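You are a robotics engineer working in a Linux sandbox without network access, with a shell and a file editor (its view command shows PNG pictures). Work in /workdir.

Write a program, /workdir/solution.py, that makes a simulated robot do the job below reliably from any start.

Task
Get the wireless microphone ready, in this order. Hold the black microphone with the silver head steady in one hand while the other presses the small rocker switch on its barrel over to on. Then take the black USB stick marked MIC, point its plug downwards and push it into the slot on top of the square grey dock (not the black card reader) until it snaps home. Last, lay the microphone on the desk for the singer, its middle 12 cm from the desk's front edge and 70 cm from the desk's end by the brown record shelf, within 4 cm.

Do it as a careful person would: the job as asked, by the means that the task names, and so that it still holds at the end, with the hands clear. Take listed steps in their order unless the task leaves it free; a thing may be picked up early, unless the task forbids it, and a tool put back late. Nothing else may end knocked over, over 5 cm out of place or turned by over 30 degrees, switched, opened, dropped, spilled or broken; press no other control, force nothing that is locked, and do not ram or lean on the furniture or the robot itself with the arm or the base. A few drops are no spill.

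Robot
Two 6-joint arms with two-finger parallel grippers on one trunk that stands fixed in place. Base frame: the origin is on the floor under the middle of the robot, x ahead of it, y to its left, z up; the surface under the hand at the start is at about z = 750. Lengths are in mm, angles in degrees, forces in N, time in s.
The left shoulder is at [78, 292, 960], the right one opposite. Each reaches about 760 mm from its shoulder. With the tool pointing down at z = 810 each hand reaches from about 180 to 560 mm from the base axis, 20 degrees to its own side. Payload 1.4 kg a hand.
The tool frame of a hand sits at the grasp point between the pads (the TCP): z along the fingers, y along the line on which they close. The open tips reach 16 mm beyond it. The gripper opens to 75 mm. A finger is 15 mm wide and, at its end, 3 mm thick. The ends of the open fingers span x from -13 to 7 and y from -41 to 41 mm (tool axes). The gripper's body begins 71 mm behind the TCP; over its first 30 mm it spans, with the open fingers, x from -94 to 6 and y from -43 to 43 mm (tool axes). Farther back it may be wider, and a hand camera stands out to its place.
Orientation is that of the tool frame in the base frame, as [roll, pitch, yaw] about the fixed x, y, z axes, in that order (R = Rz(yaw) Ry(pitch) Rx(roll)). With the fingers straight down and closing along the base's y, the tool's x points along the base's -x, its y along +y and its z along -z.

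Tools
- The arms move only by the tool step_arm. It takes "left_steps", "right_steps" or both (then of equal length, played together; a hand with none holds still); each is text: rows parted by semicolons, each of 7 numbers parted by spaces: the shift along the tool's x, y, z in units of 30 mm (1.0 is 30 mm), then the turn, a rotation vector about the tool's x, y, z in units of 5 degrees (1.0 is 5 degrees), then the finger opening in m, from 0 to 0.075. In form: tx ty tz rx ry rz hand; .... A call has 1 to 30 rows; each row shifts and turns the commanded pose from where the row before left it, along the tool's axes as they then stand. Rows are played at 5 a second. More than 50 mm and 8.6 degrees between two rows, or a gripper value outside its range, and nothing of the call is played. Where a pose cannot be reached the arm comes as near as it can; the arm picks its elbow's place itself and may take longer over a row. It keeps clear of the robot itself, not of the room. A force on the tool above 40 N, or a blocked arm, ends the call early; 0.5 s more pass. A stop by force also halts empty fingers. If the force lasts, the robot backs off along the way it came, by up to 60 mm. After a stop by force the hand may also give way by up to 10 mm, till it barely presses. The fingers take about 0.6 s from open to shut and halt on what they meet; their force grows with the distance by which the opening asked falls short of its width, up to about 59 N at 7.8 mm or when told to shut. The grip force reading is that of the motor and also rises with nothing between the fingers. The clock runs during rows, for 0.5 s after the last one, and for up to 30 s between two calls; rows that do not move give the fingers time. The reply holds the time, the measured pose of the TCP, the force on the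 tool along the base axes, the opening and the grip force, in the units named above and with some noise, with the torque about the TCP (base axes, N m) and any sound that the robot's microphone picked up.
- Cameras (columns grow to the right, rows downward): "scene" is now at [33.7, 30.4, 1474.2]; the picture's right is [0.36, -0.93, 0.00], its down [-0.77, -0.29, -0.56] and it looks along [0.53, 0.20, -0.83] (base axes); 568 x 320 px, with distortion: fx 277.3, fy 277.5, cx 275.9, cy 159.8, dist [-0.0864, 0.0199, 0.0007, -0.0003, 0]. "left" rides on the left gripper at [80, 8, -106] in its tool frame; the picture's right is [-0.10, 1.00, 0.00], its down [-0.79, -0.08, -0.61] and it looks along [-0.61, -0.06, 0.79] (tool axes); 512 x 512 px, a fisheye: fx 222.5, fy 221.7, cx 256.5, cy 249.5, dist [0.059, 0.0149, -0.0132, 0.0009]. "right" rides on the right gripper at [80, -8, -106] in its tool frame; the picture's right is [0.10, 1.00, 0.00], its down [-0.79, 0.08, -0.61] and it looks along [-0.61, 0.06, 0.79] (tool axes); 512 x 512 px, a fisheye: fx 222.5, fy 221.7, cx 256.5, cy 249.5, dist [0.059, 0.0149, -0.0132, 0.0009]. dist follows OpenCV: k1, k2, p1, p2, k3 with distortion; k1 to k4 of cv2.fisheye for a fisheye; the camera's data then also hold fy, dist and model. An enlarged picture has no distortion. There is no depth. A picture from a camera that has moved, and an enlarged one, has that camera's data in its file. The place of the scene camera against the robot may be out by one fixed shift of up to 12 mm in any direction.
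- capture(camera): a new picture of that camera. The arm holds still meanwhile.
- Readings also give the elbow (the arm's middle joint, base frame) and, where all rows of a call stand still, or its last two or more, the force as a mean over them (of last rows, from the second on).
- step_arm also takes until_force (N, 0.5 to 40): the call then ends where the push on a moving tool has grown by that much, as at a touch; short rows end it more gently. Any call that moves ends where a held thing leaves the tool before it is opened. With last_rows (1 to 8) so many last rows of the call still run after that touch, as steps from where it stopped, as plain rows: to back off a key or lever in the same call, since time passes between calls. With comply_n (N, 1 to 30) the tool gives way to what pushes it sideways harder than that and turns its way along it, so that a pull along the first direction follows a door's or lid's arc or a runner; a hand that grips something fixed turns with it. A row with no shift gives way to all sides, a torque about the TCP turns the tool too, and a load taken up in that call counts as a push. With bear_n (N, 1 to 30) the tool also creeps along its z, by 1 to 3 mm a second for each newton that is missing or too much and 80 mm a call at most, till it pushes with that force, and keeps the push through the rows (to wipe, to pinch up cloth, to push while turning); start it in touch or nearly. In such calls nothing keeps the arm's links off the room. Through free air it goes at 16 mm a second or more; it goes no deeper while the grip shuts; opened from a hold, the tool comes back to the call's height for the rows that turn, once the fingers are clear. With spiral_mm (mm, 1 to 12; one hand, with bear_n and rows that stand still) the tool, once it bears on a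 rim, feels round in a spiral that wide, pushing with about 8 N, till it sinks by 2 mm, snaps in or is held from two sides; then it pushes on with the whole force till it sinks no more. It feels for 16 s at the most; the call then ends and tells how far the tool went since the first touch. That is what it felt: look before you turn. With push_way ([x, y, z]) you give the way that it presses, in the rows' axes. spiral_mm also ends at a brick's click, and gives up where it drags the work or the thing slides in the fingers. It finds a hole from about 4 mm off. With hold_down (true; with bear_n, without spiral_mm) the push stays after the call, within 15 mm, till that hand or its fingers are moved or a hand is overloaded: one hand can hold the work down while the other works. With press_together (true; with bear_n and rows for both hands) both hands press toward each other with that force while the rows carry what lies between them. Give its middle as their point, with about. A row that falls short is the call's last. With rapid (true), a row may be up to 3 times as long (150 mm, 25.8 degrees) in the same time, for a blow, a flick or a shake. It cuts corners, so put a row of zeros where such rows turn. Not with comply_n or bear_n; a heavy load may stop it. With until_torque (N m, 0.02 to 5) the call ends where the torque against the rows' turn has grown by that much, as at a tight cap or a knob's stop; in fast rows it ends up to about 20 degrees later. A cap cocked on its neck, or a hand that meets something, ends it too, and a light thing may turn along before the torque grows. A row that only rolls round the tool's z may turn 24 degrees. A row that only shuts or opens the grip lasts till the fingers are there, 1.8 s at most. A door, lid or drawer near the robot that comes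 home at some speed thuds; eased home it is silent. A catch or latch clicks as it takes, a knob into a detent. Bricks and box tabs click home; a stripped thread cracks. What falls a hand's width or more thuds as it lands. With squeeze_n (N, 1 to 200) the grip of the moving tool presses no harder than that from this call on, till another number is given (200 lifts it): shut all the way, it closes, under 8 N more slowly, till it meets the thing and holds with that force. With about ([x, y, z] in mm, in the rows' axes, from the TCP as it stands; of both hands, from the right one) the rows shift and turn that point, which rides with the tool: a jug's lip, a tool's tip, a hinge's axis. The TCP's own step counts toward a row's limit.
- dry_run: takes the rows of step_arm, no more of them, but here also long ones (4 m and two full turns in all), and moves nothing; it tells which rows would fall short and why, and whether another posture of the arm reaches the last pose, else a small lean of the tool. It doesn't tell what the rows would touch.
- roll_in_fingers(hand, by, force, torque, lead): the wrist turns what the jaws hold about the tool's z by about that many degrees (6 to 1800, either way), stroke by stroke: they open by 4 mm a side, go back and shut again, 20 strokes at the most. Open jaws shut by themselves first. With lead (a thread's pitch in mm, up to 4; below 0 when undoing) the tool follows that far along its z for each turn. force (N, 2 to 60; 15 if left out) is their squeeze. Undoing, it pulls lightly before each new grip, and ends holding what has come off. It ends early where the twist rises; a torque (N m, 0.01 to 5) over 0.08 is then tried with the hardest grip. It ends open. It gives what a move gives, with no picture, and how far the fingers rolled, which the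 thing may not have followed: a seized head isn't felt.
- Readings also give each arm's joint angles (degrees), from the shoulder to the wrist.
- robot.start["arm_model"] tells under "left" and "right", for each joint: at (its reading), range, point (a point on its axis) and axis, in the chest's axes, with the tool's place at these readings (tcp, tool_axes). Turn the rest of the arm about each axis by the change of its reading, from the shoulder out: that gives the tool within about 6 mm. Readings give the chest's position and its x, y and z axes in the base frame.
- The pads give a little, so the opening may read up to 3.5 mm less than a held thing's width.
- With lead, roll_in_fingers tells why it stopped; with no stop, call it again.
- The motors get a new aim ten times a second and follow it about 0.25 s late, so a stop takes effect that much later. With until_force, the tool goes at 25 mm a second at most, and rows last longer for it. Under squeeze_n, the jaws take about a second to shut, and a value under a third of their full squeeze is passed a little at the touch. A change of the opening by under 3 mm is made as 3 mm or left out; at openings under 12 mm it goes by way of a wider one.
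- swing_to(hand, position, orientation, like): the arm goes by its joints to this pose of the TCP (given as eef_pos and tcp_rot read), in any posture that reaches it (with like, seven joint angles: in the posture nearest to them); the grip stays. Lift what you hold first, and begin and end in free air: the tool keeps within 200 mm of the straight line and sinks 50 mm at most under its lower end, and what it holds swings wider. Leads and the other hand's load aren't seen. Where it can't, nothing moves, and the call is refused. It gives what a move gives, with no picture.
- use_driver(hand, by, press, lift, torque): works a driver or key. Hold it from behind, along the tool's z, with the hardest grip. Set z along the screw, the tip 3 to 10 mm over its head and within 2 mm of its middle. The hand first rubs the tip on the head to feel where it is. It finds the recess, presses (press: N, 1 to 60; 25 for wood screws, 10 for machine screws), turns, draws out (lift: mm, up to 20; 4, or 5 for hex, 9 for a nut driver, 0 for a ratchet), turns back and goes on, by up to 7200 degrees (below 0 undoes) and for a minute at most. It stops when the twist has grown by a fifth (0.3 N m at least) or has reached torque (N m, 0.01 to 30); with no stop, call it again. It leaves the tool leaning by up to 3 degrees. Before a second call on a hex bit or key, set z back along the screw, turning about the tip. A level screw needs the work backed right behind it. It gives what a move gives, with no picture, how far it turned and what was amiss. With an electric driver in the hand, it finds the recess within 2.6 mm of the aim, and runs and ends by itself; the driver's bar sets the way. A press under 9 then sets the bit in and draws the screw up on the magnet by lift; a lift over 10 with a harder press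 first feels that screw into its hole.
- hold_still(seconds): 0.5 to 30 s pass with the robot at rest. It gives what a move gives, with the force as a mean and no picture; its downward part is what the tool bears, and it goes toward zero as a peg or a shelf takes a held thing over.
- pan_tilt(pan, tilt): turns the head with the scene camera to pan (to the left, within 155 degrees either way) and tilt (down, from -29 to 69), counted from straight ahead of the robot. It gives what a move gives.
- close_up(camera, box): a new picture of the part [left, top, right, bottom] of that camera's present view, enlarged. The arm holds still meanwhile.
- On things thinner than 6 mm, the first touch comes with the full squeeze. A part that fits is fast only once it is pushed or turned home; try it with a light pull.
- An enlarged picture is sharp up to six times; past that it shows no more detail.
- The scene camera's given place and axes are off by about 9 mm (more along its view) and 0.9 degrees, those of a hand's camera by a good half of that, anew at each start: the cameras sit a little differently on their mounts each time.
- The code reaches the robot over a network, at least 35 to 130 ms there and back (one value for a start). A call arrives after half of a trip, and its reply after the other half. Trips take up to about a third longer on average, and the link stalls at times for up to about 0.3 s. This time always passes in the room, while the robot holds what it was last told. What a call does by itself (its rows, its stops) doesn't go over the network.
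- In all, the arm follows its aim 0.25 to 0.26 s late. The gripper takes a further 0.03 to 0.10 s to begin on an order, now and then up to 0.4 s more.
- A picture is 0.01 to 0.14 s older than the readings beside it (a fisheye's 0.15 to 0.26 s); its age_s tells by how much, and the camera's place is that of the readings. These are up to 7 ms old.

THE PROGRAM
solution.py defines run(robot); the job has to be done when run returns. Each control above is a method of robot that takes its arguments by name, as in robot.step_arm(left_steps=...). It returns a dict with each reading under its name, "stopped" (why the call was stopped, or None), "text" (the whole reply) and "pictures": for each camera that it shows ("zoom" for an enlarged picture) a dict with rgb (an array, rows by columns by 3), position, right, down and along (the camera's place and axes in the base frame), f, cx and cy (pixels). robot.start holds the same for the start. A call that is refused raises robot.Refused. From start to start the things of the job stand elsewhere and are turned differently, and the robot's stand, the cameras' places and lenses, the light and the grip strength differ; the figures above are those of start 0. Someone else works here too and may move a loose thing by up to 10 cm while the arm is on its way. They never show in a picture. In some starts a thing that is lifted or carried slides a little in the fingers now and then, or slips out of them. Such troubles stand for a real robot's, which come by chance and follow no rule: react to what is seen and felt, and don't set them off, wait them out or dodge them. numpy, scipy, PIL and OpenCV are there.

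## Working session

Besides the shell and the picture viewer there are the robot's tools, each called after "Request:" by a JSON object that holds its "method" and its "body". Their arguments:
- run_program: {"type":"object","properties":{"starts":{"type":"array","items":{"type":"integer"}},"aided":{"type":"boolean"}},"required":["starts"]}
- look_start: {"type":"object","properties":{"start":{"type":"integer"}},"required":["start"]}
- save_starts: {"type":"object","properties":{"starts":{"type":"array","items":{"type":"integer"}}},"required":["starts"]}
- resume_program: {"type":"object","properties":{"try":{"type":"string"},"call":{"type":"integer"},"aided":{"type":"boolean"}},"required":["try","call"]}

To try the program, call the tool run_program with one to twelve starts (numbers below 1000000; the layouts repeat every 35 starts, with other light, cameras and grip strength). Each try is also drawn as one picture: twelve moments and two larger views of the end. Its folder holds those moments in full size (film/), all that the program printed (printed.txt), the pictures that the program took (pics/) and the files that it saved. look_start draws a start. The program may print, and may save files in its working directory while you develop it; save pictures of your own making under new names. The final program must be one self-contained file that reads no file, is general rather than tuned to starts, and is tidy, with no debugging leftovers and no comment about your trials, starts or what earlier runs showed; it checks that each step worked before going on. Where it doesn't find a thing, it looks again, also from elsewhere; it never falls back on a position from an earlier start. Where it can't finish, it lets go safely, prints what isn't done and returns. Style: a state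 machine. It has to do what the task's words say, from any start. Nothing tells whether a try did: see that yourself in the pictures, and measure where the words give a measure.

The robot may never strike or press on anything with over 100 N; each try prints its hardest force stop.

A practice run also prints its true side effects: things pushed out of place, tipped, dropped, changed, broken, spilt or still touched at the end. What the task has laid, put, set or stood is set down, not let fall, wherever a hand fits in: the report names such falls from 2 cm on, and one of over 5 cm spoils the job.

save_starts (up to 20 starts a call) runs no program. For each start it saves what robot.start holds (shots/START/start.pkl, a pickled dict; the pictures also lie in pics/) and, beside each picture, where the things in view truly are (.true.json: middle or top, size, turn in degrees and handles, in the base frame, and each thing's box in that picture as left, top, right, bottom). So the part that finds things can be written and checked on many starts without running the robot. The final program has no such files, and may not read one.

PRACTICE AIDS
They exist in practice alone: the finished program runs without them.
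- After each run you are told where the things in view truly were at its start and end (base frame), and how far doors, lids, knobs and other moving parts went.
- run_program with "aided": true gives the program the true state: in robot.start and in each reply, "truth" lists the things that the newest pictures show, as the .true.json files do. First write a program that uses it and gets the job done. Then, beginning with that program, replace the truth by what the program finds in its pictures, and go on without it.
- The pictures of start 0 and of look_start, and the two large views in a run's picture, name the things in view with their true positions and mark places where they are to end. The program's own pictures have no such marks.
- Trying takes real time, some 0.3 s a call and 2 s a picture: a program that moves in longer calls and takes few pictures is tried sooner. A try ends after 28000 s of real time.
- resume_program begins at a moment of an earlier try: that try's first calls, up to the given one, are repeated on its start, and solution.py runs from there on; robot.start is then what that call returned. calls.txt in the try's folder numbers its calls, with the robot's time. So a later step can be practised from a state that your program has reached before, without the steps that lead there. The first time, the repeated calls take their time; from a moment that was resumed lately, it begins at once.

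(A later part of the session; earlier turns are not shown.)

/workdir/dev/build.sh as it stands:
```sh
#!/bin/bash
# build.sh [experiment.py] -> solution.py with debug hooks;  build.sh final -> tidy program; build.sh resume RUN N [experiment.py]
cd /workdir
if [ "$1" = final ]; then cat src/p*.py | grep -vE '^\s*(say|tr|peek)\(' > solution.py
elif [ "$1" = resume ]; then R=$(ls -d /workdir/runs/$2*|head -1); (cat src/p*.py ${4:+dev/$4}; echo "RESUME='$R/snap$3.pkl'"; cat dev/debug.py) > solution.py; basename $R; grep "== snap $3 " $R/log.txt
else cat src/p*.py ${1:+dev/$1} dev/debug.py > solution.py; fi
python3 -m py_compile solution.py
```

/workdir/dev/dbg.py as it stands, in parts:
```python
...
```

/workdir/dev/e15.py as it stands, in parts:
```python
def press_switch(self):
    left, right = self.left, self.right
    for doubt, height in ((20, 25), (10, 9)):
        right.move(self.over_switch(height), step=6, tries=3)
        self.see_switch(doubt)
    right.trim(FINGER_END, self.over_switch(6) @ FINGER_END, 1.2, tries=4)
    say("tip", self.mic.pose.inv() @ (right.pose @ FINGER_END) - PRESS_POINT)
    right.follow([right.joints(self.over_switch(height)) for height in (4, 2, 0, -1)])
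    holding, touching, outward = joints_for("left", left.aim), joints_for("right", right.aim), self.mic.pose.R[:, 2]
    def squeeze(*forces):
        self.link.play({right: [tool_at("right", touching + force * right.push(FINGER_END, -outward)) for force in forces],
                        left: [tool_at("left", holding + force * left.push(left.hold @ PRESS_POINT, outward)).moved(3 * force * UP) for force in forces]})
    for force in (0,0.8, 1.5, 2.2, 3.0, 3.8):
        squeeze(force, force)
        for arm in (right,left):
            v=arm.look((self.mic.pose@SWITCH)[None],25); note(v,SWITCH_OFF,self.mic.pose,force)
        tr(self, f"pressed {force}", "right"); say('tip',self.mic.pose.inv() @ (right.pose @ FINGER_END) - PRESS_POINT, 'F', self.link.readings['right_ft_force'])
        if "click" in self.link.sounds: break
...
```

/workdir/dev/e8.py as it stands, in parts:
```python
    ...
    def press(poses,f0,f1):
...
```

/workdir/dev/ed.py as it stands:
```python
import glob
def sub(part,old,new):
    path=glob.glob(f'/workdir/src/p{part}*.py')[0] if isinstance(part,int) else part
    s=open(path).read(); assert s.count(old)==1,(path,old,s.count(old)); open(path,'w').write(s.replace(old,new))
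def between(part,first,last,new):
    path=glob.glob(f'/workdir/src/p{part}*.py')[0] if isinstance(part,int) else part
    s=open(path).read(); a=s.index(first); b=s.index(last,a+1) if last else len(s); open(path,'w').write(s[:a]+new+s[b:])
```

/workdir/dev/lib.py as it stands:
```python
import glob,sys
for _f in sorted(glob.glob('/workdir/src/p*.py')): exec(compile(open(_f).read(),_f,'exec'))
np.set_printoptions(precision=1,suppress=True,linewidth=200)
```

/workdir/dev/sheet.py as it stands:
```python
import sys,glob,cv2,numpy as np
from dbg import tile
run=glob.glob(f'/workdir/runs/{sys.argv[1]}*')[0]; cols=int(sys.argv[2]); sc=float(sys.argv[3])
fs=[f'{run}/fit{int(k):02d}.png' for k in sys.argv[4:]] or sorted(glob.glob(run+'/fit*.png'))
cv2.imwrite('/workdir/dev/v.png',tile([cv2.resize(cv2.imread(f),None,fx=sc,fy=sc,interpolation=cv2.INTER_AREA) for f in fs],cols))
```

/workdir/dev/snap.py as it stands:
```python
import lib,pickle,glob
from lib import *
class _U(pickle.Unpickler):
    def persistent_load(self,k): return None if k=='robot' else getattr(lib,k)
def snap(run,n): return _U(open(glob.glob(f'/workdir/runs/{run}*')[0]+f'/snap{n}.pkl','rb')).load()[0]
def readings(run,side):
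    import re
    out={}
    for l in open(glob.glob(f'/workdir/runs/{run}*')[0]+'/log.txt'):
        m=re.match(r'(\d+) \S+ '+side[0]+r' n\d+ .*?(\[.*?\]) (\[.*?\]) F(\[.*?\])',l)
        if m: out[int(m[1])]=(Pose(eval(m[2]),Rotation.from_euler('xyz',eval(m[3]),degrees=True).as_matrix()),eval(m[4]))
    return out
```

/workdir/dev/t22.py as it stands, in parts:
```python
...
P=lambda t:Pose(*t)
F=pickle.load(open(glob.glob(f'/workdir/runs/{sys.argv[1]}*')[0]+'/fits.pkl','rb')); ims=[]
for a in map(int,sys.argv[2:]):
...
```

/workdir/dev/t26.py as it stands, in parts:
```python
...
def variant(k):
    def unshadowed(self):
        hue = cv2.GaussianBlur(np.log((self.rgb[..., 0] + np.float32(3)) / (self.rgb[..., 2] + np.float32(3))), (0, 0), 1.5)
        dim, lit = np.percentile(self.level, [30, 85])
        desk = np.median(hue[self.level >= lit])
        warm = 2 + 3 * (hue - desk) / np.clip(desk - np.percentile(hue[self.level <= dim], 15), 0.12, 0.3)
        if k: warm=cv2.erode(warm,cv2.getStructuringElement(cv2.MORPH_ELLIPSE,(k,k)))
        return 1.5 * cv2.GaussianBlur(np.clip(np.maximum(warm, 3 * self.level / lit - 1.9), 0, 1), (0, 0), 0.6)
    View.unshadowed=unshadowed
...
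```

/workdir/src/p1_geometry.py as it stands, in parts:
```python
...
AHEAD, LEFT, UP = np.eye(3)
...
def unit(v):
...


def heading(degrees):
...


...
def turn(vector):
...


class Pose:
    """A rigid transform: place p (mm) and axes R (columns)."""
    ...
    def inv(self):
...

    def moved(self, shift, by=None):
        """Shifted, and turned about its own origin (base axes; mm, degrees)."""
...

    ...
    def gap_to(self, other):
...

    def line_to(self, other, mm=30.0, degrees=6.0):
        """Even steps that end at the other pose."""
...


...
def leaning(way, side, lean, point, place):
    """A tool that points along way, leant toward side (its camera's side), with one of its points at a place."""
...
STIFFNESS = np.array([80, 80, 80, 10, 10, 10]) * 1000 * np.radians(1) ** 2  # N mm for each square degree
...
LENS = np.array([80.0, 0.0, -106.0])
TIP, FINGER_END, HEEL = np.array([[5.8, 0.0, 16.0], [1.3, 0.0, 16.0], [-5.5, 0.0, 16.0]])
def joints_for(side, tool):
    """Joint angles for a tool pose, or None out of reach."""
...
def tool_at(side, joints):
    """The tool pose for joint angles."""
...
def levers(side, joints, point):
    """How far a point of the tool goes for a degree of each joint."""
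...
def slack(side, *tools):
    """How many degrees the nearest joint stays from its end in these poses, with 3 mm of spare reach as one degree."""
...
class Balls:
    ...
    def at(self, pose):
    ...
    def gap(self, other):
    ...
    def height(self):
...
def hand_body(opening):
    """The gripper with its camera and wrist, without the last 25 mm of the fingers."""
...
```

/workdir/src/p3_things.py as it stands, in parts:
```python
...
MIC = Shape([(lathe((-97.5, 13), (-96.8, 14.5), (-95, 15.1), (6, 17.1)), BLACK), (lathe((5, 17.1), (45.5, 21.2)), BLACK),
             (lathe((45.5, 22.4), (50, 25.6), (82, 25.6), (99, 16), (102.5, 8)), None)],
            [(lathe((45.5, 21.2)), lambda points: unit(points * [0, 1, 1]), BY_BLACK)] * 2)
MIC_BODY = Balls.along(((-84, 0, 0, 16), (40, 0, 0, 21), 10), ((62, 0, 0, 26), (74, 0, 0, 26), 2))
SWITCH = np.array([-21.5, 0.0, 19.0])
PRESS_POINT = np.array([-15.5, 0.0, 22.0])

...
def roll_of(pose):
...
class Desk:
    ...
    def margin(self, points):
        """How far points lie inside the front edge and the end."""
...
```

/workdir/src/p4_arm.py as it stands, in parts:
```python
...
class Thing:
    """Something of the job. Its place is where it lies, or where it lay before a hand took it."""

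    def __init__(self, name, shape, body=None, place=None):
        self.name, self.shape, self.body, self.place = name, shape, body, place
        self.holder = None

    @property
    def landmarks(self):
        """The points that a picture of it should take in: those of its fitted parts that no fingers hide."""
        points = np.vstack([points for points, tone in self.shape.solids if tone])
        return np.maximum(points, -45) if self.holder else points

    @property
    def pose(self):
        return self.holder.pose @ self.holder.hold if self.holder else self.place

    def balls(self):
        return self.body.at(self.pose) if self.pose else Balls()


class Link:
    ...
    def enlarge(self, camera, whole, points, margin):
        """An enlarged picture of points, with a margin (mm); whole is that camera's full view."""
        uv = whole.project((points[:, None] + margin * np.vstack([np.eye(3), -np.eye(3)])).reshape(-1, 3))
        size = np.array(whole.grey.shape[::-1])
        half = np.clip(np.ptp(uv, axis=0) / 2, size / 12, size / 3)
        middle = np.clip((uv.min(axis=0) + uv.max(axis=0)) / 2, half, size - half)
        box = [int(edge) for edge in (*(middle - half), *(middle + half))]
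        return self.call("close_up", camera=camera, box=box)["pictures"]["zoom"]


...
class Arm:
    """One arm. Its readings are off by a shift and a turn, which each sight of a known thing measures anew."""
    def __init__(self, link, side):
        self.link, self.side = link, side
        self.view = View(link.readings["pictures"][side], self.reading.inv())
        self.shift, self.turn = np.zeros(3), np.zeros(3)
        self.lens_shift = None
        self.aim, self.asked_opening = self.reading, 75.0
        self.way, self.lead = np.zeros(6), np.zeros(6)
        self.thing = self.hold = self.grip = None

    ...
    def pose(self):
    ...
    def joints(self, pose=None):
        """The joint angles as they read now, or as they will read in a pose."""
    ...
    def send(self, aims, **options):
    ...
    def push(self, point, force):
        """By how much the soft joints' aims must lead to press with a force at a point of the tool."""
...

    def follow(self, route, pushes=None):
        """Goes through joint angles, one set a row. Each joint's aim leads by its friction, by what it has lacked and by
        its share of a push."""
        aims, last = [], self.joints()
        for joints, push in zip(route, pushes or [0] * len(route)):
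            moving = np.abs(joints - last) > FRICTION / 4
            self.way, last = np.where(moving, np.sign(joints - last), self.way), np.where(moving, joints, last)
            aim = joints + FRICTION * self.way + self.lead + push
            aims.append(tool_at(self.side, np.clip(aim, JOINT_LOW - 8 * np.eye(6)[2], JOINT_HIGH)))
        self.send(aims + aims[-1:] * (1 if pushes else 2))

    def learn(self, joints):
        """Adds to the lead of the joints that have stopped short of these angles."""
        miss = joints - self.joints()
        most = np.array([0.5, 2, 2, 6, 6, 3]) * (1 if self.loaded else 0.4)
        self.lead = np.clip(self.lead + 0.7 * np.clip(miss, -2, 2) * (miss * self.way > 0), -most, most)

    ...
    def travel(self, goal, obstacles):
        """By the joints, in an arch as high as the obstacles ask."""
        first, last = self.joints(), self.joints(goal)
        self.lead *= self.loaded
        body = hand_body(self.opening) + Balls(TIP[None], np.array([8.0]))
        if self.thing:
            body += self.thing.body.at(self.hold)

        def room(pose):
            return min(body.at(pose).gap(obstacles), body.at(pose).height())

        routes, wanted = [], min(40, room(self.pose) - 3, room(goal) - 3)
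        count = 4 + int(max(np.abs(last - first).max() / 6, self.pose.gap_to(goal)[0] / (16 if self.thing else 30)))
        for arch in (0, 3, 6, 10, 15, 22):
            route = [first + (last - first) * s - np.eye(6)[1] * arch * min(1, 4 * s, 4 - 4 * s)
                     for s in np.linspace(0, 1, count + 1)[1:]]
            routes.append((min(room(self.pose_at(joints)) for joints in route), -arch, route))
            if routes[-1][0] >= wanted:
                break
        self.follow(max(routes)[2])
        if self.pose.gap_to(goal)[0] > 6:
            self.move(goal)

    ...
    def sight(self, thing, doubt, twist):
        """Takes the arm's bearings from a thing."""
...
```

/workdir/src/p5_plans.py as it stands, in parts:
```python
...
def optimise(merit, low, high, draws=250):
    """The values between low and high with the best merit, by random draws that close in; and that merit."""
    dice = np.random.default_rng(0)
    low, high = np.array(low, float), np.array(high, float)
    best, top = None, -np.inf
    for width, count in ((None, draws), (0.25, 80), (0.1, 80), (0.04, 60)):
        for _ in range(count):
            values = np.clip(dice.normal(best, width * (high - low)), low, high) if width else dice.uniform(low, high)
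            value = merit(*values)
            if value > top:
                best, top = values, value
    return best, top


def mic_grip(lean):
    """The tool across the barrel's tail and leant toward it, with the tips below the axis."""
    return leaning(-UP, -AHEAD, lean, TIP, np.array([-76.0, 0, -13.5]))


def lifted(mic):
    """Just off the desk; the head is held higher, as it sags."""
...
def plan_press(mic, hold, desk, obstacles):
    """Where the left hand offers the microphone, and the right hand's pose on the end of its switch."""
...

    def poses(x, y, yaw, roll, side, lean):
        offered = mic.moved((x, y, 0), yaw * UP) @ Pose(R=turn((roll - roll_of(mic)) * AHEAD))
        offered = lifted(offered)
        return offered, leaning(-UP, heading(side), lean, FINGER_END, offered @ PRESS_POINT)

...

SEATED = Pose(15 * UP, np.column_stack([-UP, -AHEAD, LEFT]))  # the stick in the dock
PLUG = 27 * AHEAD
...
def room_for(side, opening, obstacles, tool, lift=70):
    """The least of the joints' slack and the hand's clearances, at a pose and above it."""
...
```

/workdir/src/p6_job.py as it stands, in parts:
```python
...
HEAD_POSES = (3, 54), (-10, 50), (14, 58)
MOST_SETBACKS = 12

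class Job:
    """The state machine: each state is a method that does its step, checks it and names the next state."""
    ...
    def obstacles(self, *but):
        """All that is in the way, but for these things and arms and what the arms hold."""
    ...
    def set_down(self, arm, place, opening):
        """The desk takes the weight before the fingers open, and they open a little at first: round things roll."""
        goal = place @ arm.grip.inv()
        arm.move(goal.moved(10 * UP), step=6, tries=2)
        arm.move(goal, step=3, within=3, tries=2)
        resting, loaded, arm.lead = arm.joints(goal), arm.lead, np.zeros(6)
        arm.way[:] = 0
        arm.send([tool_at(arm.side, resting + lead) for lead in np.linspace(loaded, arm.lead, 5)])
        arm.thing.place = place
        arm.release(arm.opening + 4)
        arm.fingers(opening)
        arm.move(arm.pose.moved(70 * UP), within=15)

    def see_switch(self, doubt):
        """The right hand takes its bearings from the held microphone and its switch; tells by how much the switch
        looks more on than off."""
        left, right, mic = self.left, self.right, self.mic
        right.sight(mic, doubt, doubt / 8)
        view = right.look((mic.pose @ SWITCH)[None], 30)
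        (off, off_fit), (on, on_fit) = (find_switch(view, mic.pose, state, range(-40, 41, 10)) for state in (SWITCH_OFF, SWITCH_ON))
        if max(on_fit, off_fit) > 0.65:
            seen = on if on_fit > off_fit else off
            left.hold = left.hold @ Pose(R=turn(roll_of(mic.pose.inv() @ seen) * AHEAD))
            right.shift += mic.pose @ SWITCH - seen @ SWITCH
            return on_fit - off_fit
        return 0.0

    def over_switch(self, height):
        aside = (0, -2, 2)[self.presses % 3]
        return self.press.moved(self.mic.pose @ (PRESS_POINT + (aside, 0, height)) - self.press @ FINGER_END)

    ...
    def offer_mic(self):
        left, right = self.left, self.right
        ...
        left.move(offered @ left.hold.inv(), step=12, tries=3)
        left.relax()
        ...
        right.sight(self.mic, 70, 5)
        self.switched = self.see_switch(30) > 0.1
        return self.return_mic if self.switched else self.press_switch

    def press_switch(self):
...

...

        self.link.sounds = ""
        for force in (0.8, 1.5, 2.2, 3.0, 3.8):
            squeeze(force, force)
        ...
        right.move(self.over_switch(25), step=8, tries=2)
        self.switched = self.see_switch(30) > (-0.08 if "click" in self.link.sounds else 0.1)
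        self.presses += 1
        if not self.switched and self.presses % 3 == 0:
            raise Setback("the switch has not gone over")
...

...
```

```bash
cd /workdir; awk '/== snap 3 /,/== snap 6 /' runs/044_start1/log.txt | cut -c1-210; awk '/== snap 36 /,/== snap 38 /' runs/044_start1/log.txt | cut -c1-230
```

```text
== snap 3 take_mic call 25 t 50.7
# mic grips [(np.float64(23.677863640362375), 45), (np.float64(20.920491780512403), 30), (np.float64(9.034740093896353), 15), (-190.0, 0)]
26 55.3 l n20  [555.4, 184.6, 876.8] [179.3, 48.1, 109.9] F[-3.0, -0.2, 0.5] o60.0/0.0 
   fit 2 mic 0.94 [ 21.8 -16.7   5.5] [-2.5 -0.9  0.8]
29 60.5 l n6  [573.1, 171.6, 831.8] [-180.0, 50.5, 111.3] F[-5.2, 0.6, 0.1] o60.0/0.2 
   fit 3 mic 0.71 [-5.1  1.5  6.4] [-0.2  0.   1. ]
32 64.4 l n6  [567.9, 171.8, 792.9] [-179.9, 51.1, 112.4] F[0.9, 0.4, 2.1] o60.0/0.0 
33 67.0 l n10  [567.7, 171.3, 777.0] [180.0, 51.3, 112.1] F[-6.1, 1.4, 6.4] o59.8/0.1 
34 68.2 l n3  [567.7, 171.5, 778.7] [-179.9, 51.3, 112.1] F[-2.8, 0.3, 0.8] o60.0/0.1 
35 69.2 l n2  [569.5, 171.2, 783.3] [-179.7, 51.2, 112.3] F[-2.9, 0.7, -0.3] o60.0/0.0 
36 70.2 l n2  [568.5, 171.5, 783.5] [-179.3, 51.1, 112.6] F[0.1, -0.7, -1.2] o60.0/0.0 
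# touched [-12.3  11.8 -13.8] [ 2.7  0.8 -1.9] [1.  0.2 1.2]
37 72.0 l n5  [568.4, 171.5, 783.5] [-179.2, 51.1, 112.7] F[0.2, 0.5, -0.3] o30.8/54.9 
   T microphone [590, 104, 787] yaw -122.0 tilt 82
38 73.9 l n7  [561.8, 175.7, 795.1] [-176.8, 55.8, 116.2] F[5.0, 0.7, -4.3] o30.6/55.6 
   T microphone [592, 102, 795] yaw -117.0 tilt 80
39 75.7 l n6  [563.8, 173.7, 801.5] [-177.6, 57.5, 114.7] F[0.3, -2.0, -5.6] o30.6/55.2 
   T microphone [596, 99, 806] yaw -112.0 tilt 79
40 77.1 l n4  [567.7, 170.2, 811.3] [-178.2, 58.8, 113.7] F[-0.7, -0.6, -4.4] o30.6/54.5 
== snap 4 offer_mic call 40 t 77.1
   T microphone [432, -83, 784] yaw -109.0 tilt 84
41 83.8 l n25  [390.5, -31.4, 807.4] [179.4, 57.5, 118.2] F[3.1, -1.5, -4.0] o30.6/54.6 
42 85.0 l n3  [395.1, -31.0, 809.8] [176.9, 58.4, 117.1] F[3.2, -1.4, -3.5] o30.6/55.1 
43 86.2 l n3  [394.4, -30.2, 809.0] [177.2, 58.3, 117.3] F[0.9, -1.1, -2.8] o30.6/54.8 
44 91.0 r n21  [408.4, -77.9, 903.5] [179.4, 19.7, -148.3] F[0.0, -0.3, 2.3] o0.0/42.3 
   fit 4 mic 0.67 [ 11.8  17.3 -13.4] [ 2.5  0.  -5.7]
   fit 5 mic 0.77 [  9.3   1.7 -15.1] [ 0.9  0.2 -1. ]
   fit 6 off 0.82 [-0.7  1.4 -0.3] [-4.8  9.2 -1.9]
   fit 7 on 0.72 [0.1 2.1 0.5] [-2.5  4.9 -1.1]
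== snap 5 press_switch call 49 t 94.8
50 100.2 r n15  [430.2, -55.0, 833.5] [177.0, 20.6, -155.8] F[-3.6, -2.7, -0.8] o0.0/42.1 
51 101.4 r n3  [432.2, -52.2, 836.1] [176.6, 21.5, -156.0] F[1.8, 0.9, -2.8] o0.0/42.2 
   fit 8 mic 0.83 [3.4 1.1 3.5] [1.9 1.3 1.8]
   fit 9 off 0.87 [-1.7  1.9 -0.6] [-1.3  2.7 -0.6]
   fit 10 on 0.65 [-2.   1.7 -1.4] [-2.8  5.2 -1.1]
55 105.2 r n4  [434.7, -54.7, 822.4] [174.4, 21.2, -154.8] F[-1.4, 0.6, 0.8] o0.0/42.7 
   fit 11 mic 0.81 [ 0.7 -2.6  1. ] [0.3 0.2 0.3]
   fit 12 off 0.81 [ 0.6 -0.1  0.6] [ 2.8 -5.4  1.1]
   fit 13 on 0.62 [0.4 2.2 1.4] [  5.4 -10.4   2.1]
59 108.4 r n2  [433.5, -57.4, 823.6] [174.4, 20.4, -154.7] F[-1.6, -1.5, -1.3] o0.0/42.7 
60 109.4 r n2  [433.8, -58.2, 824.1] [174.4, 20.4, -154.7] F[-1.1, -0.2, -2.0] o0.0/42.8 
# tip [-0.8  0.9  6.1]
61 111.2 r n6  [435.3, -59.0, 818.0] [173.8, 21.9, -154.6] F[-3.0, -0.4, 2.8] o0.0/42.0 
62 112.2 l n2  [393.1, -29.8, 808.4] [177.7, 58.0, 117.6] F[0.9, -0.3, -4.9] o30.6/54.8 
63 113.1 l n2  [392.6, -30.4, 810.6] [178.0, 58.1, 117.6] F[0.5, -0.8, -7.4] o30.6/55.3 
64 114.1 l n2  [392.5, -32.2, 814.6] [178.3, 58.5, 117.3] F[-0.7, -1.5, -7.4] o30.6/55.7 
65 115.1 l n2  [392.6, -32.0, 816.1] [178.2, 58.5, 117.2] F[0.4, -0.2, -8.0] o30.6/55.6 
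   T microphone [424, -80, 777] yaw -164.0 tilt 91
66 116.6 l n2  [384.1, -26.6, 806.9] [-179.2, 55.5, 119.5] F[0.4, -0.5, -0.3] o30.6/55.4 ['stops so far: 1', 'stopped in row 2 (left hand): the arm was blocked; the commanded pose is now the measured one']
!! press_switch: a move fell short: stopped in row 2 (left hand): the arm was blocked; the commanded pose is now the measured one
== snap 6 recover call 66 t 116.6
== snap 36 take_mic call 419 t 638.2
# mic grips [(np.float64(19.447231646823262), 45), (np.float64(9.58545432724037), 30), (-190.0, 15), (-190.0, 0)]
420 645.9 l n22  [606.8, 172.0, 908.2] [176.3, 55.4, 107.8] F[-7.2, -0.5, -0.9] o59.8/0.1 ['stops so far: 1']
421 647.3 l n4  [605.7, 171.2, 908.0] [176.7, 55.5, 108.0] F[-3.0, -0.1, -0.2] o59.8/0.1 ['stops so far: 1']
422 648.6 l n4  [605.1, 172.7, 903.0] [177.5, 54.3, 108.9] F[-4.1, 0.0, 0.5] o59.8/0.1 ['stops so far: 1']
423 649.8 l n3  [601.5, 173.3, 899.8] [178.9, 53.4, 109.7] F[-6.4, 0.4, -0.4] o59.8/0.1 ['stops so far: 1']
424 651.0 l n3  [601.6, 173.5, 899.6] [178.9, 53.3, 109.8] F[-5.7, -0.1, 0.9] o59.8/0.0 ['stops so far: 1']
   fit 100 mic 0.97 [  4.7   0.6 -14.9] [-0.4 -0.2 -0.5]
427 655.8 l n7  [609.3, 174.9, 836.6] [179.1, 53.3, 109.7] F[-4.6, -0.9, 0.9] o59.8/0.1 ['stops so far: 1']
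428 656.9 l n3  [605.8, 174.6, 831.0] [-179.9, 53.3, 110.4] F[-5.5, -1.6, 0.5] o59.8/0.0 ['stops so far: 1']
   fit 101 mic 0.71 [-4.5 -1.   4.8] [0.4 0.2 0.3]
431 660.8 l n7  [605.2, 170.2, 795.4] [179.4, 53.5, 110.0] F[0.0, 0.2, 1.6] o59.8/0.0 ['stops so far: 1']
432 662.0 l n3  [600.4, 172.2, 788.7] [-179.3, 52.7, 111.1] F[0.8, 0.7, 1.3] o59.8/0.1 ['stops so far: 1']
433 664.6 l n10  [602.3, 171.7, 776.5] [179.8, 53.0, 110.4] F[-7.7, 1.7, 7.2] o59.6/0.1 ['stops so far: 1']
434 665.8 l n3  [602.8, 170.6, 779.0] [179.9, 53.1, 110.5] F[0.4, 1.1, 0.6] o59.8/0.0 ['stops so far: 1']
435 666.7 l n2  [599.9, 172.5, 780.2] [-178.5, 52.6, 111.9] F[-1.2, 0.4, -2.3] o59.8/0.0 ['stops so far: 1']
436 667.7 l n2  [602.4, 173.9, 784.3] [-179.0, 52.7, 111.6] F[2.4, -0.6, -2.1] o59.8/0.0 ['stops so far: 1']
437 668.7 l n2  [603.2, 173.3, 783.7] [-179.2, 52.8, 111.3] F[4.4, -0.2, -0.8] o59.8/0.0 ['stops so far: 1']
438 669.7 l n2  [599.9, 173.9, 781.2] [-178.6, 52.6, 111.8] F[4.5, 0.2, -1.3] o59.8/0.0 ['stops so far: 1']
# touched [-13.   11.7 -14.2] [ 3.4  1.1 -2.3] [-1.2 -0.4 -0.3]
439 671.5 l n5  [599.7, 173.6, 780.7] [-178.8, 52.6, 111.6] F[6.1, -1.5, 0.5] o30.8/55.3 ['stops so far: 1']
   T microphone [622, 104, 784] yaw -146.0 tilt 82
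440 673.5 l n7  [594.1, 174.7, 790.4] [-175.1, 57.3, 116.2] F[4.5, -1.0, -4.2] o30.8/55.2 ['stops so far: 1']
   T microphone [629, 103, 772] yaw -156.0 tilt 86
441 675.4 l n6  [603.1, 169.1, 814.3] [-179.7, 62.0, 110.6] F[2.2, -0.7, -2.2] o0.0/42.8 ['stops so far: 1', 'stopped in row 6 (left hand): the held thing left the tool; the commanded pose is now the measured one']
!! take_mic: a move fell short: stopped in row 6 (left hand): the held thing left the tool; the commanded pose is now the measured one
== snap 37 recover call 441 t 675.4
442 677.0 l n5  [602.1, 168.7, 812.7] [-179.2, 61.8, 111.0] F[0.4, -0.5, -0.3] o0.0/41.9 ['stops so far: 1']
443 678.8 l n6  [593.3, 193.6, 860.8] [-178.8, 61.3, 111.6] F[1.2, -0.9, -2.6] o0.0/41.8 ['stops so far: 1']
   T microphone [638, 107, 772] yaw -157.0 tilt 86
444 683.6 l n21  [256.2, 472.6, 1029.1] [178.9, 1.7, 179.9] F[3.0, 0.9, 0.6] o0.0/42.1 ['stops so far: 1']
445 684.8 l n3  [256.6, 473.6, 1026.3] [179.0, 1.1, 179.7] F[-2.7, -2.6, -2.6] o0.0/42.1 ['stops so far: 1']
446 686.0 l n3  [256.8, 474.7, 1027.4] [179.0, 1.4, 179.8] F[-2.9, -2.3, -2.7] o0.0/42.8 ['stops so far: 1']
447 687.2 l n3  [256.4, 475.1, 1027.4] [179.0, 1.4, -180.0] F[-1.7, -2.2, -3.0] o0.0/42.3 ['stops so far: 1']
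448 688.4 l n3  [257.9, 475.5, 1029.2] [178.8, 1.7, -179.9] F[-3.8, -2.0, -3.7] o0.0/42.1 ['stops so far: 1']
== snap 38 give_up call 448 t 688.4
```

```bash
cd /workdir/dev; cat > /tmp/ed1.py <<'E'
from ed import *
sub(2,"""0.12, 0.3)
        return 1.5""","""0.12, 0.3)
        warm = cv2.erode(warm, cv2.getStructuringElement(cv2.MORPH_ELLIPSE, (5, 5)))
        return 1.5""")
sub(4,"size / 12, size / 3)","size / 12, size / 4)")
E
PYTHONPATH=. python3 /tmp/ed1.py; cat > t27.py <<'E'
from snap import *
for run,ns in (('044_start1',(5,11,12,19,20)),('044_start10',(5,6,13,21)),('044_start13',(5,11)),('039_start3',(5,)),('037_start0',(5,))):
    for n in ns:
        try: j=snap(run,n)
        except Exception as e: print(run,n,e); continue
        L=j.left; q=L.joints(); off=joints_for('left',L.aim)-q
        w=L.push(L.hold@(15*AHEAD),UP)
        print(run,n,'off',off,'lead',L.lead,'1N',w,'N',round(off[1:5]@w[1:5]/(w[1:5]@w[1:5]),2),'gap',round(L.aim.gap_to(L.reading)[0]))
E
python3 t27.py
```

```text
044_start1 5 off [-0.  -0.6 -0.6 -1.4 -1.9  0.2] lead [ 0.  -0.6 -0.3 -1.5 -1.9  0. ] 1N [ 0.  -0.3 -0.2 -0.8 -0.9  0. ] N 1.99 gap 15
044_start1 11 off [ 0.2 -0.4 -0.2 -0.   0.3 -0. ] lead [0. 0. 0. 0. 0. 0.] 1N [ 0.  -0.2 -0.2 -0.1 -0.1 -0. ] N 1.08 gap 3
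044_start1 12 off [ 0.2 -1.5 -0.8 -1.8 -2.4  0.7] lead [ 0.  -0.7  0.  -1.6 -1.9 -0.1] 1N [-0.  -0.3 -0.2 -0.7 -0.9  0. ] N 2.67 gap 25
044_start1 19 off [ 0.3 -0.5 -0.1 -0.2  0.3  0.1] lead [0. 0. 0. 0. 0. 0.] 1N [ 0.  -0.2 -0.2 -0.1 -0.1  0. ] N 1.15 gap 3
044_start1 20 off [ 0.1 -1.6 -0.7 -1.6 -2.   0.4] lead [ 0.2 -0.7 -0.7 -1.4 -1.7  0.1] 1N [ 0.  -0.3 -0.2 -0.8 -0.9  0. ] N 2.29 gap 24
044_start10 5 off [-0.  -0.6 -0.6 -1.4 -1.9  0.2] lead [ 0.  -0.6 -0.3 -1.5 -1.9  0. ] 1N [ 0.  -0.3 -0.2 -0.8 -0.9  0. ] N 1.99 gap 15
044_start10 6 off [-0.1  0.5 -0.5 -3.2 -1.2 -0.3] lead [ 0.  -0.6 -0.3 -1.5 -1.9  0. ] 1N [ 0.  -0.3 -0.2 -0.7 -0.9  0. ] N 2.21 gap 13
044_start10 13 off [ 0.  -0.6 -0.7 -3.2 -0.3  0.1] lead [-0.1 -0.6 -0.5 -3.7 -0.2 -0. ] 1N [ 0.  -0.4 -0.3 -1.6 -0.   0. ] N 1.98 gap 23
044_start10 21 off [ 0.  -0.7 -0.4 -2.5 -1.7  0.1] lead [ 0.2 -0.7 -0.7 -1.4 -1.7  0.1] 1N [ 0.  -0.3 -0.2 -0.9 -0.8  0. ] N 2.39 gap 17
044_start13 5 off [-0.  -0.7 -0.5 -2.1 -1.8 -0. ] lead [ 0.1 -0.7 -0.2 -2.2 -1.9 -0. ] 1N [ 0.  -0.4 -0.2 -1.1 -0.7  0. ] N 2.14 gap 18
044_start13 11 off [-0.2 -1.1 -0.2 -2.8 -0.7  0.2] lead [-0.  -1.1 -0.  -3.  -1.   0. ] 1N [ 0.  -0.4 -0.3 -1.5 -0.3  0. ] N 1.95 gap 22
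039_start3 5 off [ 0.  -0.8 -0.4 -3.1 -1.1  0.1] lead [-0.2 -1.  -0.2 -3.2 -0.8  0. ] 1N [ 0.  -0.3 -0.3 -1.4 -0.3  0. ] N 2.22 gap 22
037_start0 5 off [-0.1 -0.7 -0.7 -1.8 -1.6  0.1] lead [-0.  -0.8 -0.4 -1.7 -1.8 -0.1] 1N [ 0.  -0.4 -0.3 -1.1 -0.7  0. ] N 1.87 gap 18
```

```bash
cd /workdir/dev; cat > /tmp/ed1.py <<'E'
from ed import *
sub(3,"PRESS_POINT = np.array([-15.5, 0.0, 22.0])","PRESS_POINT = np.array([-16.0, 0.0, 22.0])\nMIC_WEIGHT, MIC_BALANCE = 2.1, 15 * AHEAD")
sub(5,"np.array([-76.0, 0, -13.5])","np.array([-62.0, 0, -14.0])")
between(5,"    def poses(x, y, yaw, roll, side, lean):","SEATED =",'''    def poses(x, y, yaw, roll, twist, tilt, lean):
        offered = lifted(mic.moved((x, y, 0), yaw * UP) @ Pose(R=turn((roll - roll_of(mic)) * AHEAD)))
        return offered, offered @ Pose(PRESS_POINT, turn(tilt * LEFT)) @ leaning(-UP, heading(twist - 90), lean, FINGER_END, np.zeros(3))

    def merit(*values):
        offered, tool = poses(*values)
        reach = min(slack("left", offered @ hold.inv()), slack("right", tool, tool.moved(60 * UP)))
        if reach < 0:
            return reach - 100
        body = MIC_BODY.at(offered)
        way = body + MIC_BODY.at(mic.line_to(offered, np.hypot(*values[:2]) / 1.9 + 1, 90)[0])
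        room = min(reach, left.at(offered).gap(right.at(tool)), right.at(tool).gap(obstacles), left.at(offered).height(),
                   way.gap(obstacles) + 15 - min(5, MIC_BODY.at(mic).gap(obstacles)), desk.margin(body.centres).min())
        backdrop = body.at(Pose(40 * unit(offered.p - tool @ LENS))).gap(obstacles)
        return min(room, 16) + min(backdrop, 15) / 5 - np.sum(np.abs(values) / (80, 80, 20, 10, 10, 12, 3))

    return poses(*optimise(merit, (-200, -200, -35, -20, -30, 0, -8), (80, 80, 35, 25, 30, 45, 30), 800)[0])


''')
sub(4,'''    @property
    def loaded(self):
        return self.thing is not None and self.thing.shape is MIC

''','')
sub(4,'''    def follow(self, route, pushes=None):
        """Goes through joint angles, one set a row. Each joint's aim leads by its friction, by what it has lacked and by
        its share of a push."""''','''    def burden(self, joints):
        """The same to carry the microphone."""
        loaded = self.thing and self.thing.shape is MIC
        return levers(self.side, joints, self.hold @ MIC_BALANCE) @ UP * MIC_WEIGHT / STIFFNESS if loaded else np.zeros(6)

    def follow(self, route, pushes=None):
        """Goes through joint angles, one set a row. Each joint's aim leads by its friction, by what it has lacked and by
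        its share of the load and of a push."""''')
sub(4,"self.way + self.lead + push","self.way + self.lead + self.burden(joints) + push")
sub(4,"np.array([0.5, 2, 2, 6, 6, 3]) * (1 if self.loaded else 0.4)","np.array([0.2, 0.8, 0.8, 2.4, 2.4, 1.2])")
sub(4,"        self.lead *= self.loaded\n","        self.lead = np.zeros(6)\n")
sub(6,'''        resting, loaded, arm.lead = arm.joints(goal), arm.lead, np.zeros(6)
        arm.way[:] = 0
        arm.send([tool_at(arm.side, resting + lead) for lead in np.linspace(loaded, arm.lead, 5)])
''','''        resting = arm.joints(goal)
        arm.send([tool_at(arm.side, resting + share * (arm.lead + arm.burden(resting))) for share in np.linspace(1, 0, 5)])
        arm.way[:] = arm.lead[:] = 0
''')
sub(6,'''    def see_switch(self, doubt):''','''    def see_switch(self, doubt, twist):''')
sub(6,"right.sight(mic, doubt, doubt / 8)","right.sight(mic, doubt, twist)")
sub(6,'''        aside = (0, -2, 2)[self.presses % 3]
        return self.press.moved(self.mic.pose @ (PRESS_POINT + (aside, 0, height)) - self.press @ FINGER_END)''',
'''        aside = PRESS_AIMS[self.presses % len(PRESS_AIMS)]
        return self.press.moved(self.mic.pose @ (PRESS_POINT + (*aside, height)) - self.press @ FINGER_END)''')
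sub(6,"MOST_SETBACKS = 12","PRESS_AIMS = (0, 0), (1, -5), (-2, 0), (1, 5)  # along and across the switch\nMOST_SETBACKS = 12")
sub(6,"self.see_switch(30) > 0.1","self.see_switch(25, 3) > 0.1")
sub(6,"            self.see_switch(doubt)\n","            self.see_switch(doubt, doubt / 8)\n")
sub(6,"(0.8, 1.5, 2.2, 3.0, 3.8)","(0.8, 1.4, 2.0, 2.6, 3.2)")
sub(6,".moved(3 * force * UP)",".moved(2 * force * UP)")
sub(6,"self.see_switch(30) > (-0.08","self.see_switch(25, 7) > (-0.08")
sub(6,"self.presses % 3 == 0","self.presses % len(PRESS_AIMS) == 0")
E
PYTHONPATH=. python3 /tmp/ed1.py; sed -i "s#glob.glob(f'/workdir/runs/{run}\*')\[0\]#sorted(glob.glob(f'/workdir/runs/{run}*'))[0]#g" snap.py; sed -i "s#glob.glob(f'/workdir/runs/{sys.argv\[1\]}\*')\[0\]#sorted(glob.glob(f'/workdir/runs/{sys.argv[1]}*'))[0]#" sheet.py t22.py; cat > t28.py <<'E'
from snap import *
import lib,time
_o=lib.optimise
def o(*a):
    r=_o(*a); print('   ',r[0],round(r[1],1)); return r
lib.optimise=o
for run,n in (('044_start1',3),('044_start10',3),('044_start13',3),('044_start5',3),('039_start3',3),('037_start0',3)):
    j=snap(run,n); mic=j.mic; obs=j.obstacles(j.mic,j.left,j.right)
    for lean in (45,30):
        g=mic_grip(lean); t=time.time()
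        print(run,lean,mic.pose.p,round(room_for('left',60,obs,mic.pose@g),1),end='')
        off,tool=plan_press(mic.place,g.inv(),j.desk,obs)
        print('    gap',round(hand_body(32).at(off@g).gap(hand_body(0).at(tool)),1),'slack',round(slack('left',off@g)),round(slack('right',tool,tool.moved(60*UP))),round(time.time()-t,1))
E
python3 t28.py
```

```text
044_start1 45 [583.9 105.  771.5] 24.0    [ -85.6 -121.6   -1.2   24.5    0.9   29.1    0.7] 11.1
    gap 37.8 slack 45 19 0.6
044_start1 30 [583.9 105.  771.5] 19.0    [-182.7 -180.6    2.    -1.    -3.1   37.1    0.2] 10.8
    gap 20.9 slack 57 19 0.6
044_start10 45 [516.9  92.8 771.5] 20.6    [-92.3 -91.1 -13.3  13.3   1.1  26.5  -0.2] 12.3
    gap 33.2 slack 41 19 0.7
044_start10 30 [516.9  92.8 771.5] 36.8    [ -98.1 -105.9   -5.8    6.2   -5.    33.2    0.4] 12.0
    gap 15.9 slack 51 17 0.7
044_start13 45 [536.7  37.3 771.5] 20.1    [-103.5  -92.3    2.2   13.9   -1.8   15.8    0.6] 13.2
    gap 16.4 slack 40 23 0.7
044_start13 30 [536.7  37.3 771.5] 31.1    [ -98.1 -105.9   -5.8    6.2   -5.    33.2    0.4] 12.0
    gap 15.9 slack 60 19 0.7
044_start5 45 [528.6  98.1 771.5] 21.3    [-105.2  -97.7   -6.5    8.4    0.6   37.6   -0.8] 11.8
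    gap 44.7 slack 39 17 0.7
044_start5 30 [528.6  98.1 771.5] 36.7    [-105.2  -97.7   -6.5    8.4    0.6   37.6   -0.8] 11.8
    gap 20.5 slack 49 17 0.7
039_start3 45 [527.4 114.3 771.5] 24.0    [ -96.6 -118.3   -4.7   10.9   -0.4   38.2    0.1] 11.7
    gap 45.5 slack 39 20 0.6
039_start3 30 [527.4 114.3 771.5] 37.2    [ -96.6 -118.3   -4.7   10.9   -0.4   38.2    0.1] 11.7
    gap 22.0 slack 49 20 0.6
037_start0 45 [557.5 112.  771.5] 21.5    [ -81.2 -143.2   -0.2   17.5    5.1   18.5    5.5] 10.6
    gap 20.0 slack 46 21 0.6
037_start0 30 [557.5 112.  771.5] 26.8    [-86.  -57.2 -27.2  14.9  -0.   41.1   0.2] 10.9
    gap 26.0 slack 40 16 0.6
```

```bash
cd /workdir/dev; cat > /tmp/ed1.py <<'E'
from ed import *
sub(5,"((None, draws), (0.25, 80), (0.1, 80), (0.04, 60))","((None, draws), (0.25, 150), (0.1, 150), (0.04, 150))")
sub(5,"(80, 80, 20, 10, 10, 12, 3)","(80, 80, 20, 10, 10, 8, 3)")
E
PYTHONPATH=. python3 /tmp/ed1.py; cat > e16.py <<'E'
MOST_SETBACKS=1
def take_stick(self): return None
Job.take_stick=take_stick
def give_up(self): return None
E
./build.sh e16.py
```

```text
(no output)
```

Request:
{"method": "run_program", "body": {"starts": [10,5,1], "aided": true}}

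```text
start 10: the program ran to its end; ended at 165 s after 79 calls; force stops 0; side effects: none; picture: runs/046_start10/film.png
truly, at the start (base frame, mm): wireless microphone middle [522.0, 101.0, 772.0], turned -135.0 degrees; microphone switch middle [516.0, 124.0, 787.0], turned to -10.0 degrees (shut -10.0, open 10.0); usb dock middle [549.0, -119.0, 764.0], turned -49.0 degrees; pitch wheel middle [382.0, -403.0, 790.0], turned to -0.0 degrees (shut -40.0, open 40.0); modulation wheel middle [361.0, -425.0, 790.0], turned to -0.0 degrees (shut 0.0, open 80.0); octave down button middle [425.0, -445.0, 807.0], slid to -0.0 (shut 0.0, open 2.0); volume slider middle [338.0, -447.0, 813.0], slid to 22.0 (shut 0.0, open 44.0); octave up button middle [405.0, -466.0, 807.0], slid to -0.0 (shut 0.0, open 2.0); usb stick middle [545.0, -240.0, 754.0], turned -65.0 degrees; midi keyboard power switch middle [382.0, -489.0, 808.0], turned to 10.0 degrees (shut -10.0, open 10.0); usb stick middle [561.0, -351.0, 754.0], turned -73.0 degrees; first octave c key middle [322.0, -477.0, 799.0], turned to -0.0 degrees (shut 0.0, open 3.0); usb stick middle [582.0, -306.0, 754.0], turned -35.0 degrees; usb stick middle [585.0, -259.0, 754.0], turned -57.0 degrees; first octave c sharp key middle [338.0, -508.0, 804.0], turned to -0.0 degrees (shut 0.0, open 3.0); first octave d key middle [305.0, -497.0, 799.0], turned to -0.0 degrees (shut 0.0, open 3.0)
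truly, at the end (base frame, mm): wireless microphone middle [523.0, 101.0, 772.0], turned -134.0 degrees; usb dock middle [549.0, -119.0, 764.0], turned -49.0 degrees; first octave g key middle [255.0, -547.0, 799.0], turned to -0.0 degrees (shut 0.0, open 3.0); first octave f key middle [272.0, -528.0, 799.0], turned to -0.0 degrees (shut 0.0, open 3.0); first octave a key middle [237.0, -566.0, 799.0], turned to -0.0 degrees (shut 0.0, open 3.0); first octave f sharp key middle [289.0, -559.0, 804.0], turned to -0.0 degrees (shut 0.0, open 3.0); first octave e key middle [286.0, -515.0, 799.0], turned to -0.0 degrees (shut 0.0, open 3.0); first octave g sharp key middle [270.0, -579.0, 804.0], turned to -0.0 degrees (shut 0.0, open 3.0); first octave b key middle [219.0, -584.0, 799.0], turned to -0.0 degrees (shut 0.0, open 3.0); first octave a sharp key middle [251.0, -599.0, 804.0], turned to -0.0 degrees (shut 0.0, open 3.0); first octave d sharp key middle [318.0, -529.0, 804.0], turned to -0.0 degrees (shut 0.0, open 3.0); first octave d key middle [305.0, -497.0, 799.0], turned to -0.0 degrees (shut 0.0, open 3.0); second octave c key middle [206.0, -598.0, 799.0], turned to -0.0 degrees (shut 0.0, open 3.0); first octave c sharp key middle [338.0, -508.0, 804.0], turned to -0.0 degrees (shut 0.0, open 3.0); second octave c sharp key middle [222.0, -629.0, 804.0], turned to -0.0 degrees (shut 0.0, open 3.0); first octave c key middle [322.0, -477.0, 799.0], turned to -0.0 degrees (shut 0.0, open 3.0)
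truly, parts that move: microphone switch turns from -10 (shut) to 10 (open) degrees: -10 at the start, -10 to 10 on the way, 10 at the end; pitch wheel turns from -40 (shut) to 40 (open) degrees: -0 at the start, -0 to -0 on the way, -0 at the end; modulation wheel turns from 0 (shut) to 80 (open) degrees: -0 at the start, -0 to -0 on the way, -0 at the end; octave down button slides from 0 (shut) to 2 (open) mm: -0 at the start, -0 to -0 on the way, -0 at the end; volume slider slides from 0 (shut) to 44 (open) mm: 22 at the start, 22 to 22 on the way, 22 at the end; octave up button slides from 0 (shut) to 2 (open) mm: -0 at the start, -0 to -0 on the way, -0 at the end; midi keyboard power switch turns from -10 (shut) to 10 (open) degrees: 10 at the start, 10 to 10 on the way, 10 at the end; first octave c key turns from 0 (shut) to 3 (open) degrees: -0 at the start, -0 to -0 on the way, -0 at the end
done: switch the microphone on
NOT done: plug the MIC stick into the dock
NOT done: lay the microphone at the singer's place

start 5: the program ran to its end; ended at 406 s after 272 calls; force stops 0; side effects: none; picture: runs/046_start5/film.png
truly, at the start (base frame, mm): wireless microphone middle [522.0, 101.0, 772.0], turned -135.0 degrees; microphone switch middle [516.0, 124.0, 787.0], turned to -10.0 degrees (shut -10.0, open 10.0); usb dock middle [586.0, -74.0, 766.0], turned 178.0 degrees; pitch wheel middle [382.0, -403.0, 790.0], turned to -0.0 degrees (shut -40.0, open 40.0); modulation wheel middle [361.0, -425.0, 790.0], turned to -0.0 degrees (shut 0.0, open 80.0); octave down button middle [425.0, -445.0, 807.0], slid to -0.0 (shut 0.0, open 2.0); volume slider middle [338.0, -447.0, 813.0], slid to 22.0 (shut 0.0, open 44.0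); octave up button middle [405.0, -466.0, 807.0], slid to -0.0 (shut 0.0, open 2.0); usb stick middle [545.0, -240.0, 754.0], turned -65.0 degrees; midi keyboard power switch middle [382.0, -489.0, 808.0], turned to 10.0 degrees (shut -10.0, open 10.0); first octave c key middle [322.0, -477.0, 799.0], turned to -0.0 degrees (shut 0.0, open 3.0); usb stick middle [561.0, -351.0, 754.0], turned -73.0 degrees; usb stick middle [582.0, -306.0, 754.0], turned -35.0 degrees; usb stick middle [585.0, -259.0, 754.0], turned -56.0 degrees; first octave c sharp key middle [338.0, -508.0, 804.0], turned to -0.0 degrees (shut 0.0, open 3.0); first octave d key middle [305.0, -497.0, 799.0], turned to -0.0 degrees (shut 0.0, open 3.0)
truly, at the end (base frame, mm): wireless microphone middle [526.0, 96.0, 772.0], turned -135.0 degrees; microphone switch middle [521.0, 119.0, 788.0], turned to -10.0 degrees (shut -10.0, open 10.0); usb dock middle [586.0, -74.0, 766.0], turned 178.0 degrees; first octave f key middle [272.0, -528.0, 799.0], turned to -0.0 degrees (shut 0.0, open 3.0); first octave g key middle [255.0, -547.0, 799.0], turned to -0.0 degrees (shut 0.0, open 3.0); first octave e key middle [286.0, -515.0, 799.0], turned to -0.0 degrees (shut 0.0, open 3.0); first octave a key middle [237.0, -566.0, 799.0], turned to -0.0 degrees (shut 0.0, open 3.0); first octave f sharp key middle [289.0, -559.0, 804.0], turned to -0.0 degrees (shut 0.0, open 3.0); first octave d key middle [305.0, -497.0, 799.0], turned to -0.0 degrees (shut 0.0, open 3.0); first octave g sharp key middle [270.0, -579.0, 804.0], turned to -0.0 degrees (shut 0.0, open 3.0); first octave d sharp key middle [318.0, -529.0, 804.0], turned to -0.0 degrees (shut 0.0, open 3.0); first octave b key middle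 [219.0, -584.0, 799.0], turned to -0.0 degrees (shut 0.0, open 3.0); first octave a sharp key middle [251.0, -599.0, 804.0], turned to -0.0 degrees (shut 0.0, open 3.0); volume slider middle [338.0, -447.0, 813.0], slid to 22.0 (shut 0.0, open 44.0); first octave c key middle [322.0, -477.0, 799.0], turned to -0.0 degrees (shut 0.0, open 3.0); first octave c sharp key middle [338.0, -508.0, 804.0], turned to -0.0 degrees (shut 0.0, open 3.0)
truly, parts that move: microphone switch turns from -10 (shut) to 10 (open) degrees: -10 at the start, -10 to -9.4 on the way, -10 at the end; pitch wheel turns from -40 (shut) to 40 (open) degrees: -0 at the start, -0 to -0 on the way, -0 at the end; modulation wheel turns from 0 (shut) to 80 (open) degrees: -0 at the start, -0 to -0 on the way, -0 at the end; octave down button slides from 0 (shut) to 2 (open) mm: -0 at the start, -0 to -0 on the way, -0 at the end; volume slider slides from 0 (shut) to 44 (open) mm: 22 at the start, 22 to 22 on the way, 22 at the end; octave up button slides from 0 (shut) to 2 (open) mm: -0 at the start, -0 to -0 on the way, -0 at the end; midi keyboard power switch turns from -10 (shut) to 10 (open) degrees: 10 at the start, 10 to 10 on the way, 10 at the end; first octave c key turns from 0 (shut) to 3 (open) degrees: -0 at the start, -0 to -0 on the way, -0 at the end
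press_switch: the switch has not gone over
press_switch: the switch has not gone over
NOT done: switch the microphone on
NOT done: plug the MIC stick into the dock
NOT done: lay the microphone at the singer's place

start 1: the program ran to its end; ended at 241 s after 140 calls; force stops 0; side effects: none; picture: runs/046_start1/film.png
truly, at the start (base frame, mm): wireless microphone middle [593.0, 101.0, 772.0], turned -135.0 degrees; microphone switch middle [587.0, 124.0, 787.0], turned to -10.0 degrees (shut -10.0, open 10.0); usb dock middle [623.0, -89.0, 764.0], turned 133.0 degrees; desk front top [209.0, -350.0, 750.0], turned -135.0 degrees; pitch wheel middle [453.0, -403.0, 790.0], turned to -0.0 degrees (shut -40.0, open 40.0); modulation wheel middle [432.0, -425.0, 790.0], turned to -0.0 degrees (shut 0.0, open 80.0); volume slider middle [409.0, -447.0, 813.0], slid to 22.0 (shut 0.0, open 44.0); octave down button middle [496.0, -445.0, 807.0], slid to -0.0 (shut 0.0, open 2.0); first octave c key middle [393.0, -477.0, 799.0], turned to -0.0 degrees (shut 0.0, open 3.0); octave up button middle [475.0, -466.0, 807.0], slid to -0.0 (shut 0.0, open 2.0); midi keyboard power switch middle [453.0, -489.0, 808.0], turned to 10.0 degrees (shut -10.0, open 10.0); first octave d key middle [376.0, -497.0, 799.0], turned to -0.0 degrees (shut 0.0, open 3.0); first octave c sharp key middle [408.0, -508.0, 804.0], turned to -0.0 degrees (shut 0.0, open 3.0); first octave e key middle [357.0, -515.0, 799.0], turned to -0.0 degrees (shut 0.0, open 3.0); first octave d sharp key middle [388.0, -529.0, 804.0], turned to -0.0 degrees (shut 0.0, open 3.0); first octave f key middle [342.0, -528.0, 799.0], turned to -0.0 degrees (shut 0.0, open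 3.0)
truly, at the end (base frame, mm): wireless microphone middle [604.0, 103.0, 772.0], turned -136.0 degrees; usb dock middle [623.0, -88.0, 764.0], turned 133.0 degrees; desk front top [209.0, -350.0, 750.0], turned -135.0 degrees; first octave a key middle [308.0, -566.0, 799.0], turned to -0.0 degrees (shut 0.0, open 3.0); first octave b key middle [289.0, -584.0, 799.0], turned to -0.0 degrees (shut 0.0, open 3.0); first octave g key middle [326.0, -547.0, 799.0], turned to -0.0 degrees (shut 0.0, open 3.0); second octave c key middle [277.0, -598.0, 799.0], turned to -0.0 degrees (shut 0.0, open 3.0); first octave f key middle [342.0, -528.0, 799.0], turned to -0.0 degrees (shut 0.0, open 3.0); second octave d key middle [260.0, -618.0, 799.0], turned to -0.0 degrees (shut 0.0, open 3.0); first octave e key middle [357.0, -515.0, 799.0], turned to -0.0 degrees (shut 0.0, open 3.0); first octave a sharp key middle [321.0, -599.0, 804.0], turned to -0.0 degrees (shut 0.0, open 3.0); first octave g sharp key middle [340.0, -579.0, 804.0], turned to -0.0 degrees (shut 0.0, open 3.0); first octave f sharp key middle [359.0, -559.0, 804.0], turned to -0.0 degrees (shut 0.0, open 3.0); second octave c sharp key middle [292.0, -629.0, 804.0], turned to -0.0 degrees (shut 0.0, open 3.0); second octave e key middle [241.0, -636.0, 799.0], turned to -0.0 degrees (shut 0.0, open 3.0); first octave d key middle [376.0, -497.0, 799.0], turned to -0.0 degrees (shut 0.0, open 3.0)
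truly, parts that move: microphone switch turns from -10 (shut) to 10 (open) degrees: -10 at the start, -10 to 10 on the way, 10 at the end; pitch wheel turns from -40 (shut) to 40 (open) degrees: -0 at the start, -0 to -0 on the way, -0 at the end; modulation wheel turns from 0 (shut) to 80 (open) degrees: -0 at the start, -0 to -0 on the way, -0 at the end; volume slider slides from 0 (shut) to 44 (open) mm: 22 at the start, 22 to 22 on the way, 22 at the end; octave down button slides from 0 (shut) to 2 (open) mm: -0 at the start, -0 to -0 on the way, -0 at the end; first octave c key turns from 0 (shut) to 3 (open) degrees: -0 at the start, -0 to -0 on the way, -0 at the end; octave up button slides from 0 (shut) to 2 (open) mm: -0 at the start, -0 to -0 on the way, -0 at the end; midi keyboard power switch turns from -10 (shut) to 10 (open) degrees: 10 at the start, 10 to 10 on the way, 10 at the end
take_mic: a move fell short: stopped in row 8 (left hand): the held thing left the tool; the commanded pose is now the measured one
done: switch the microphone on
NOT done: plug the MIC stick into the dock
NOT done: lay the microphone at the singer's place
```

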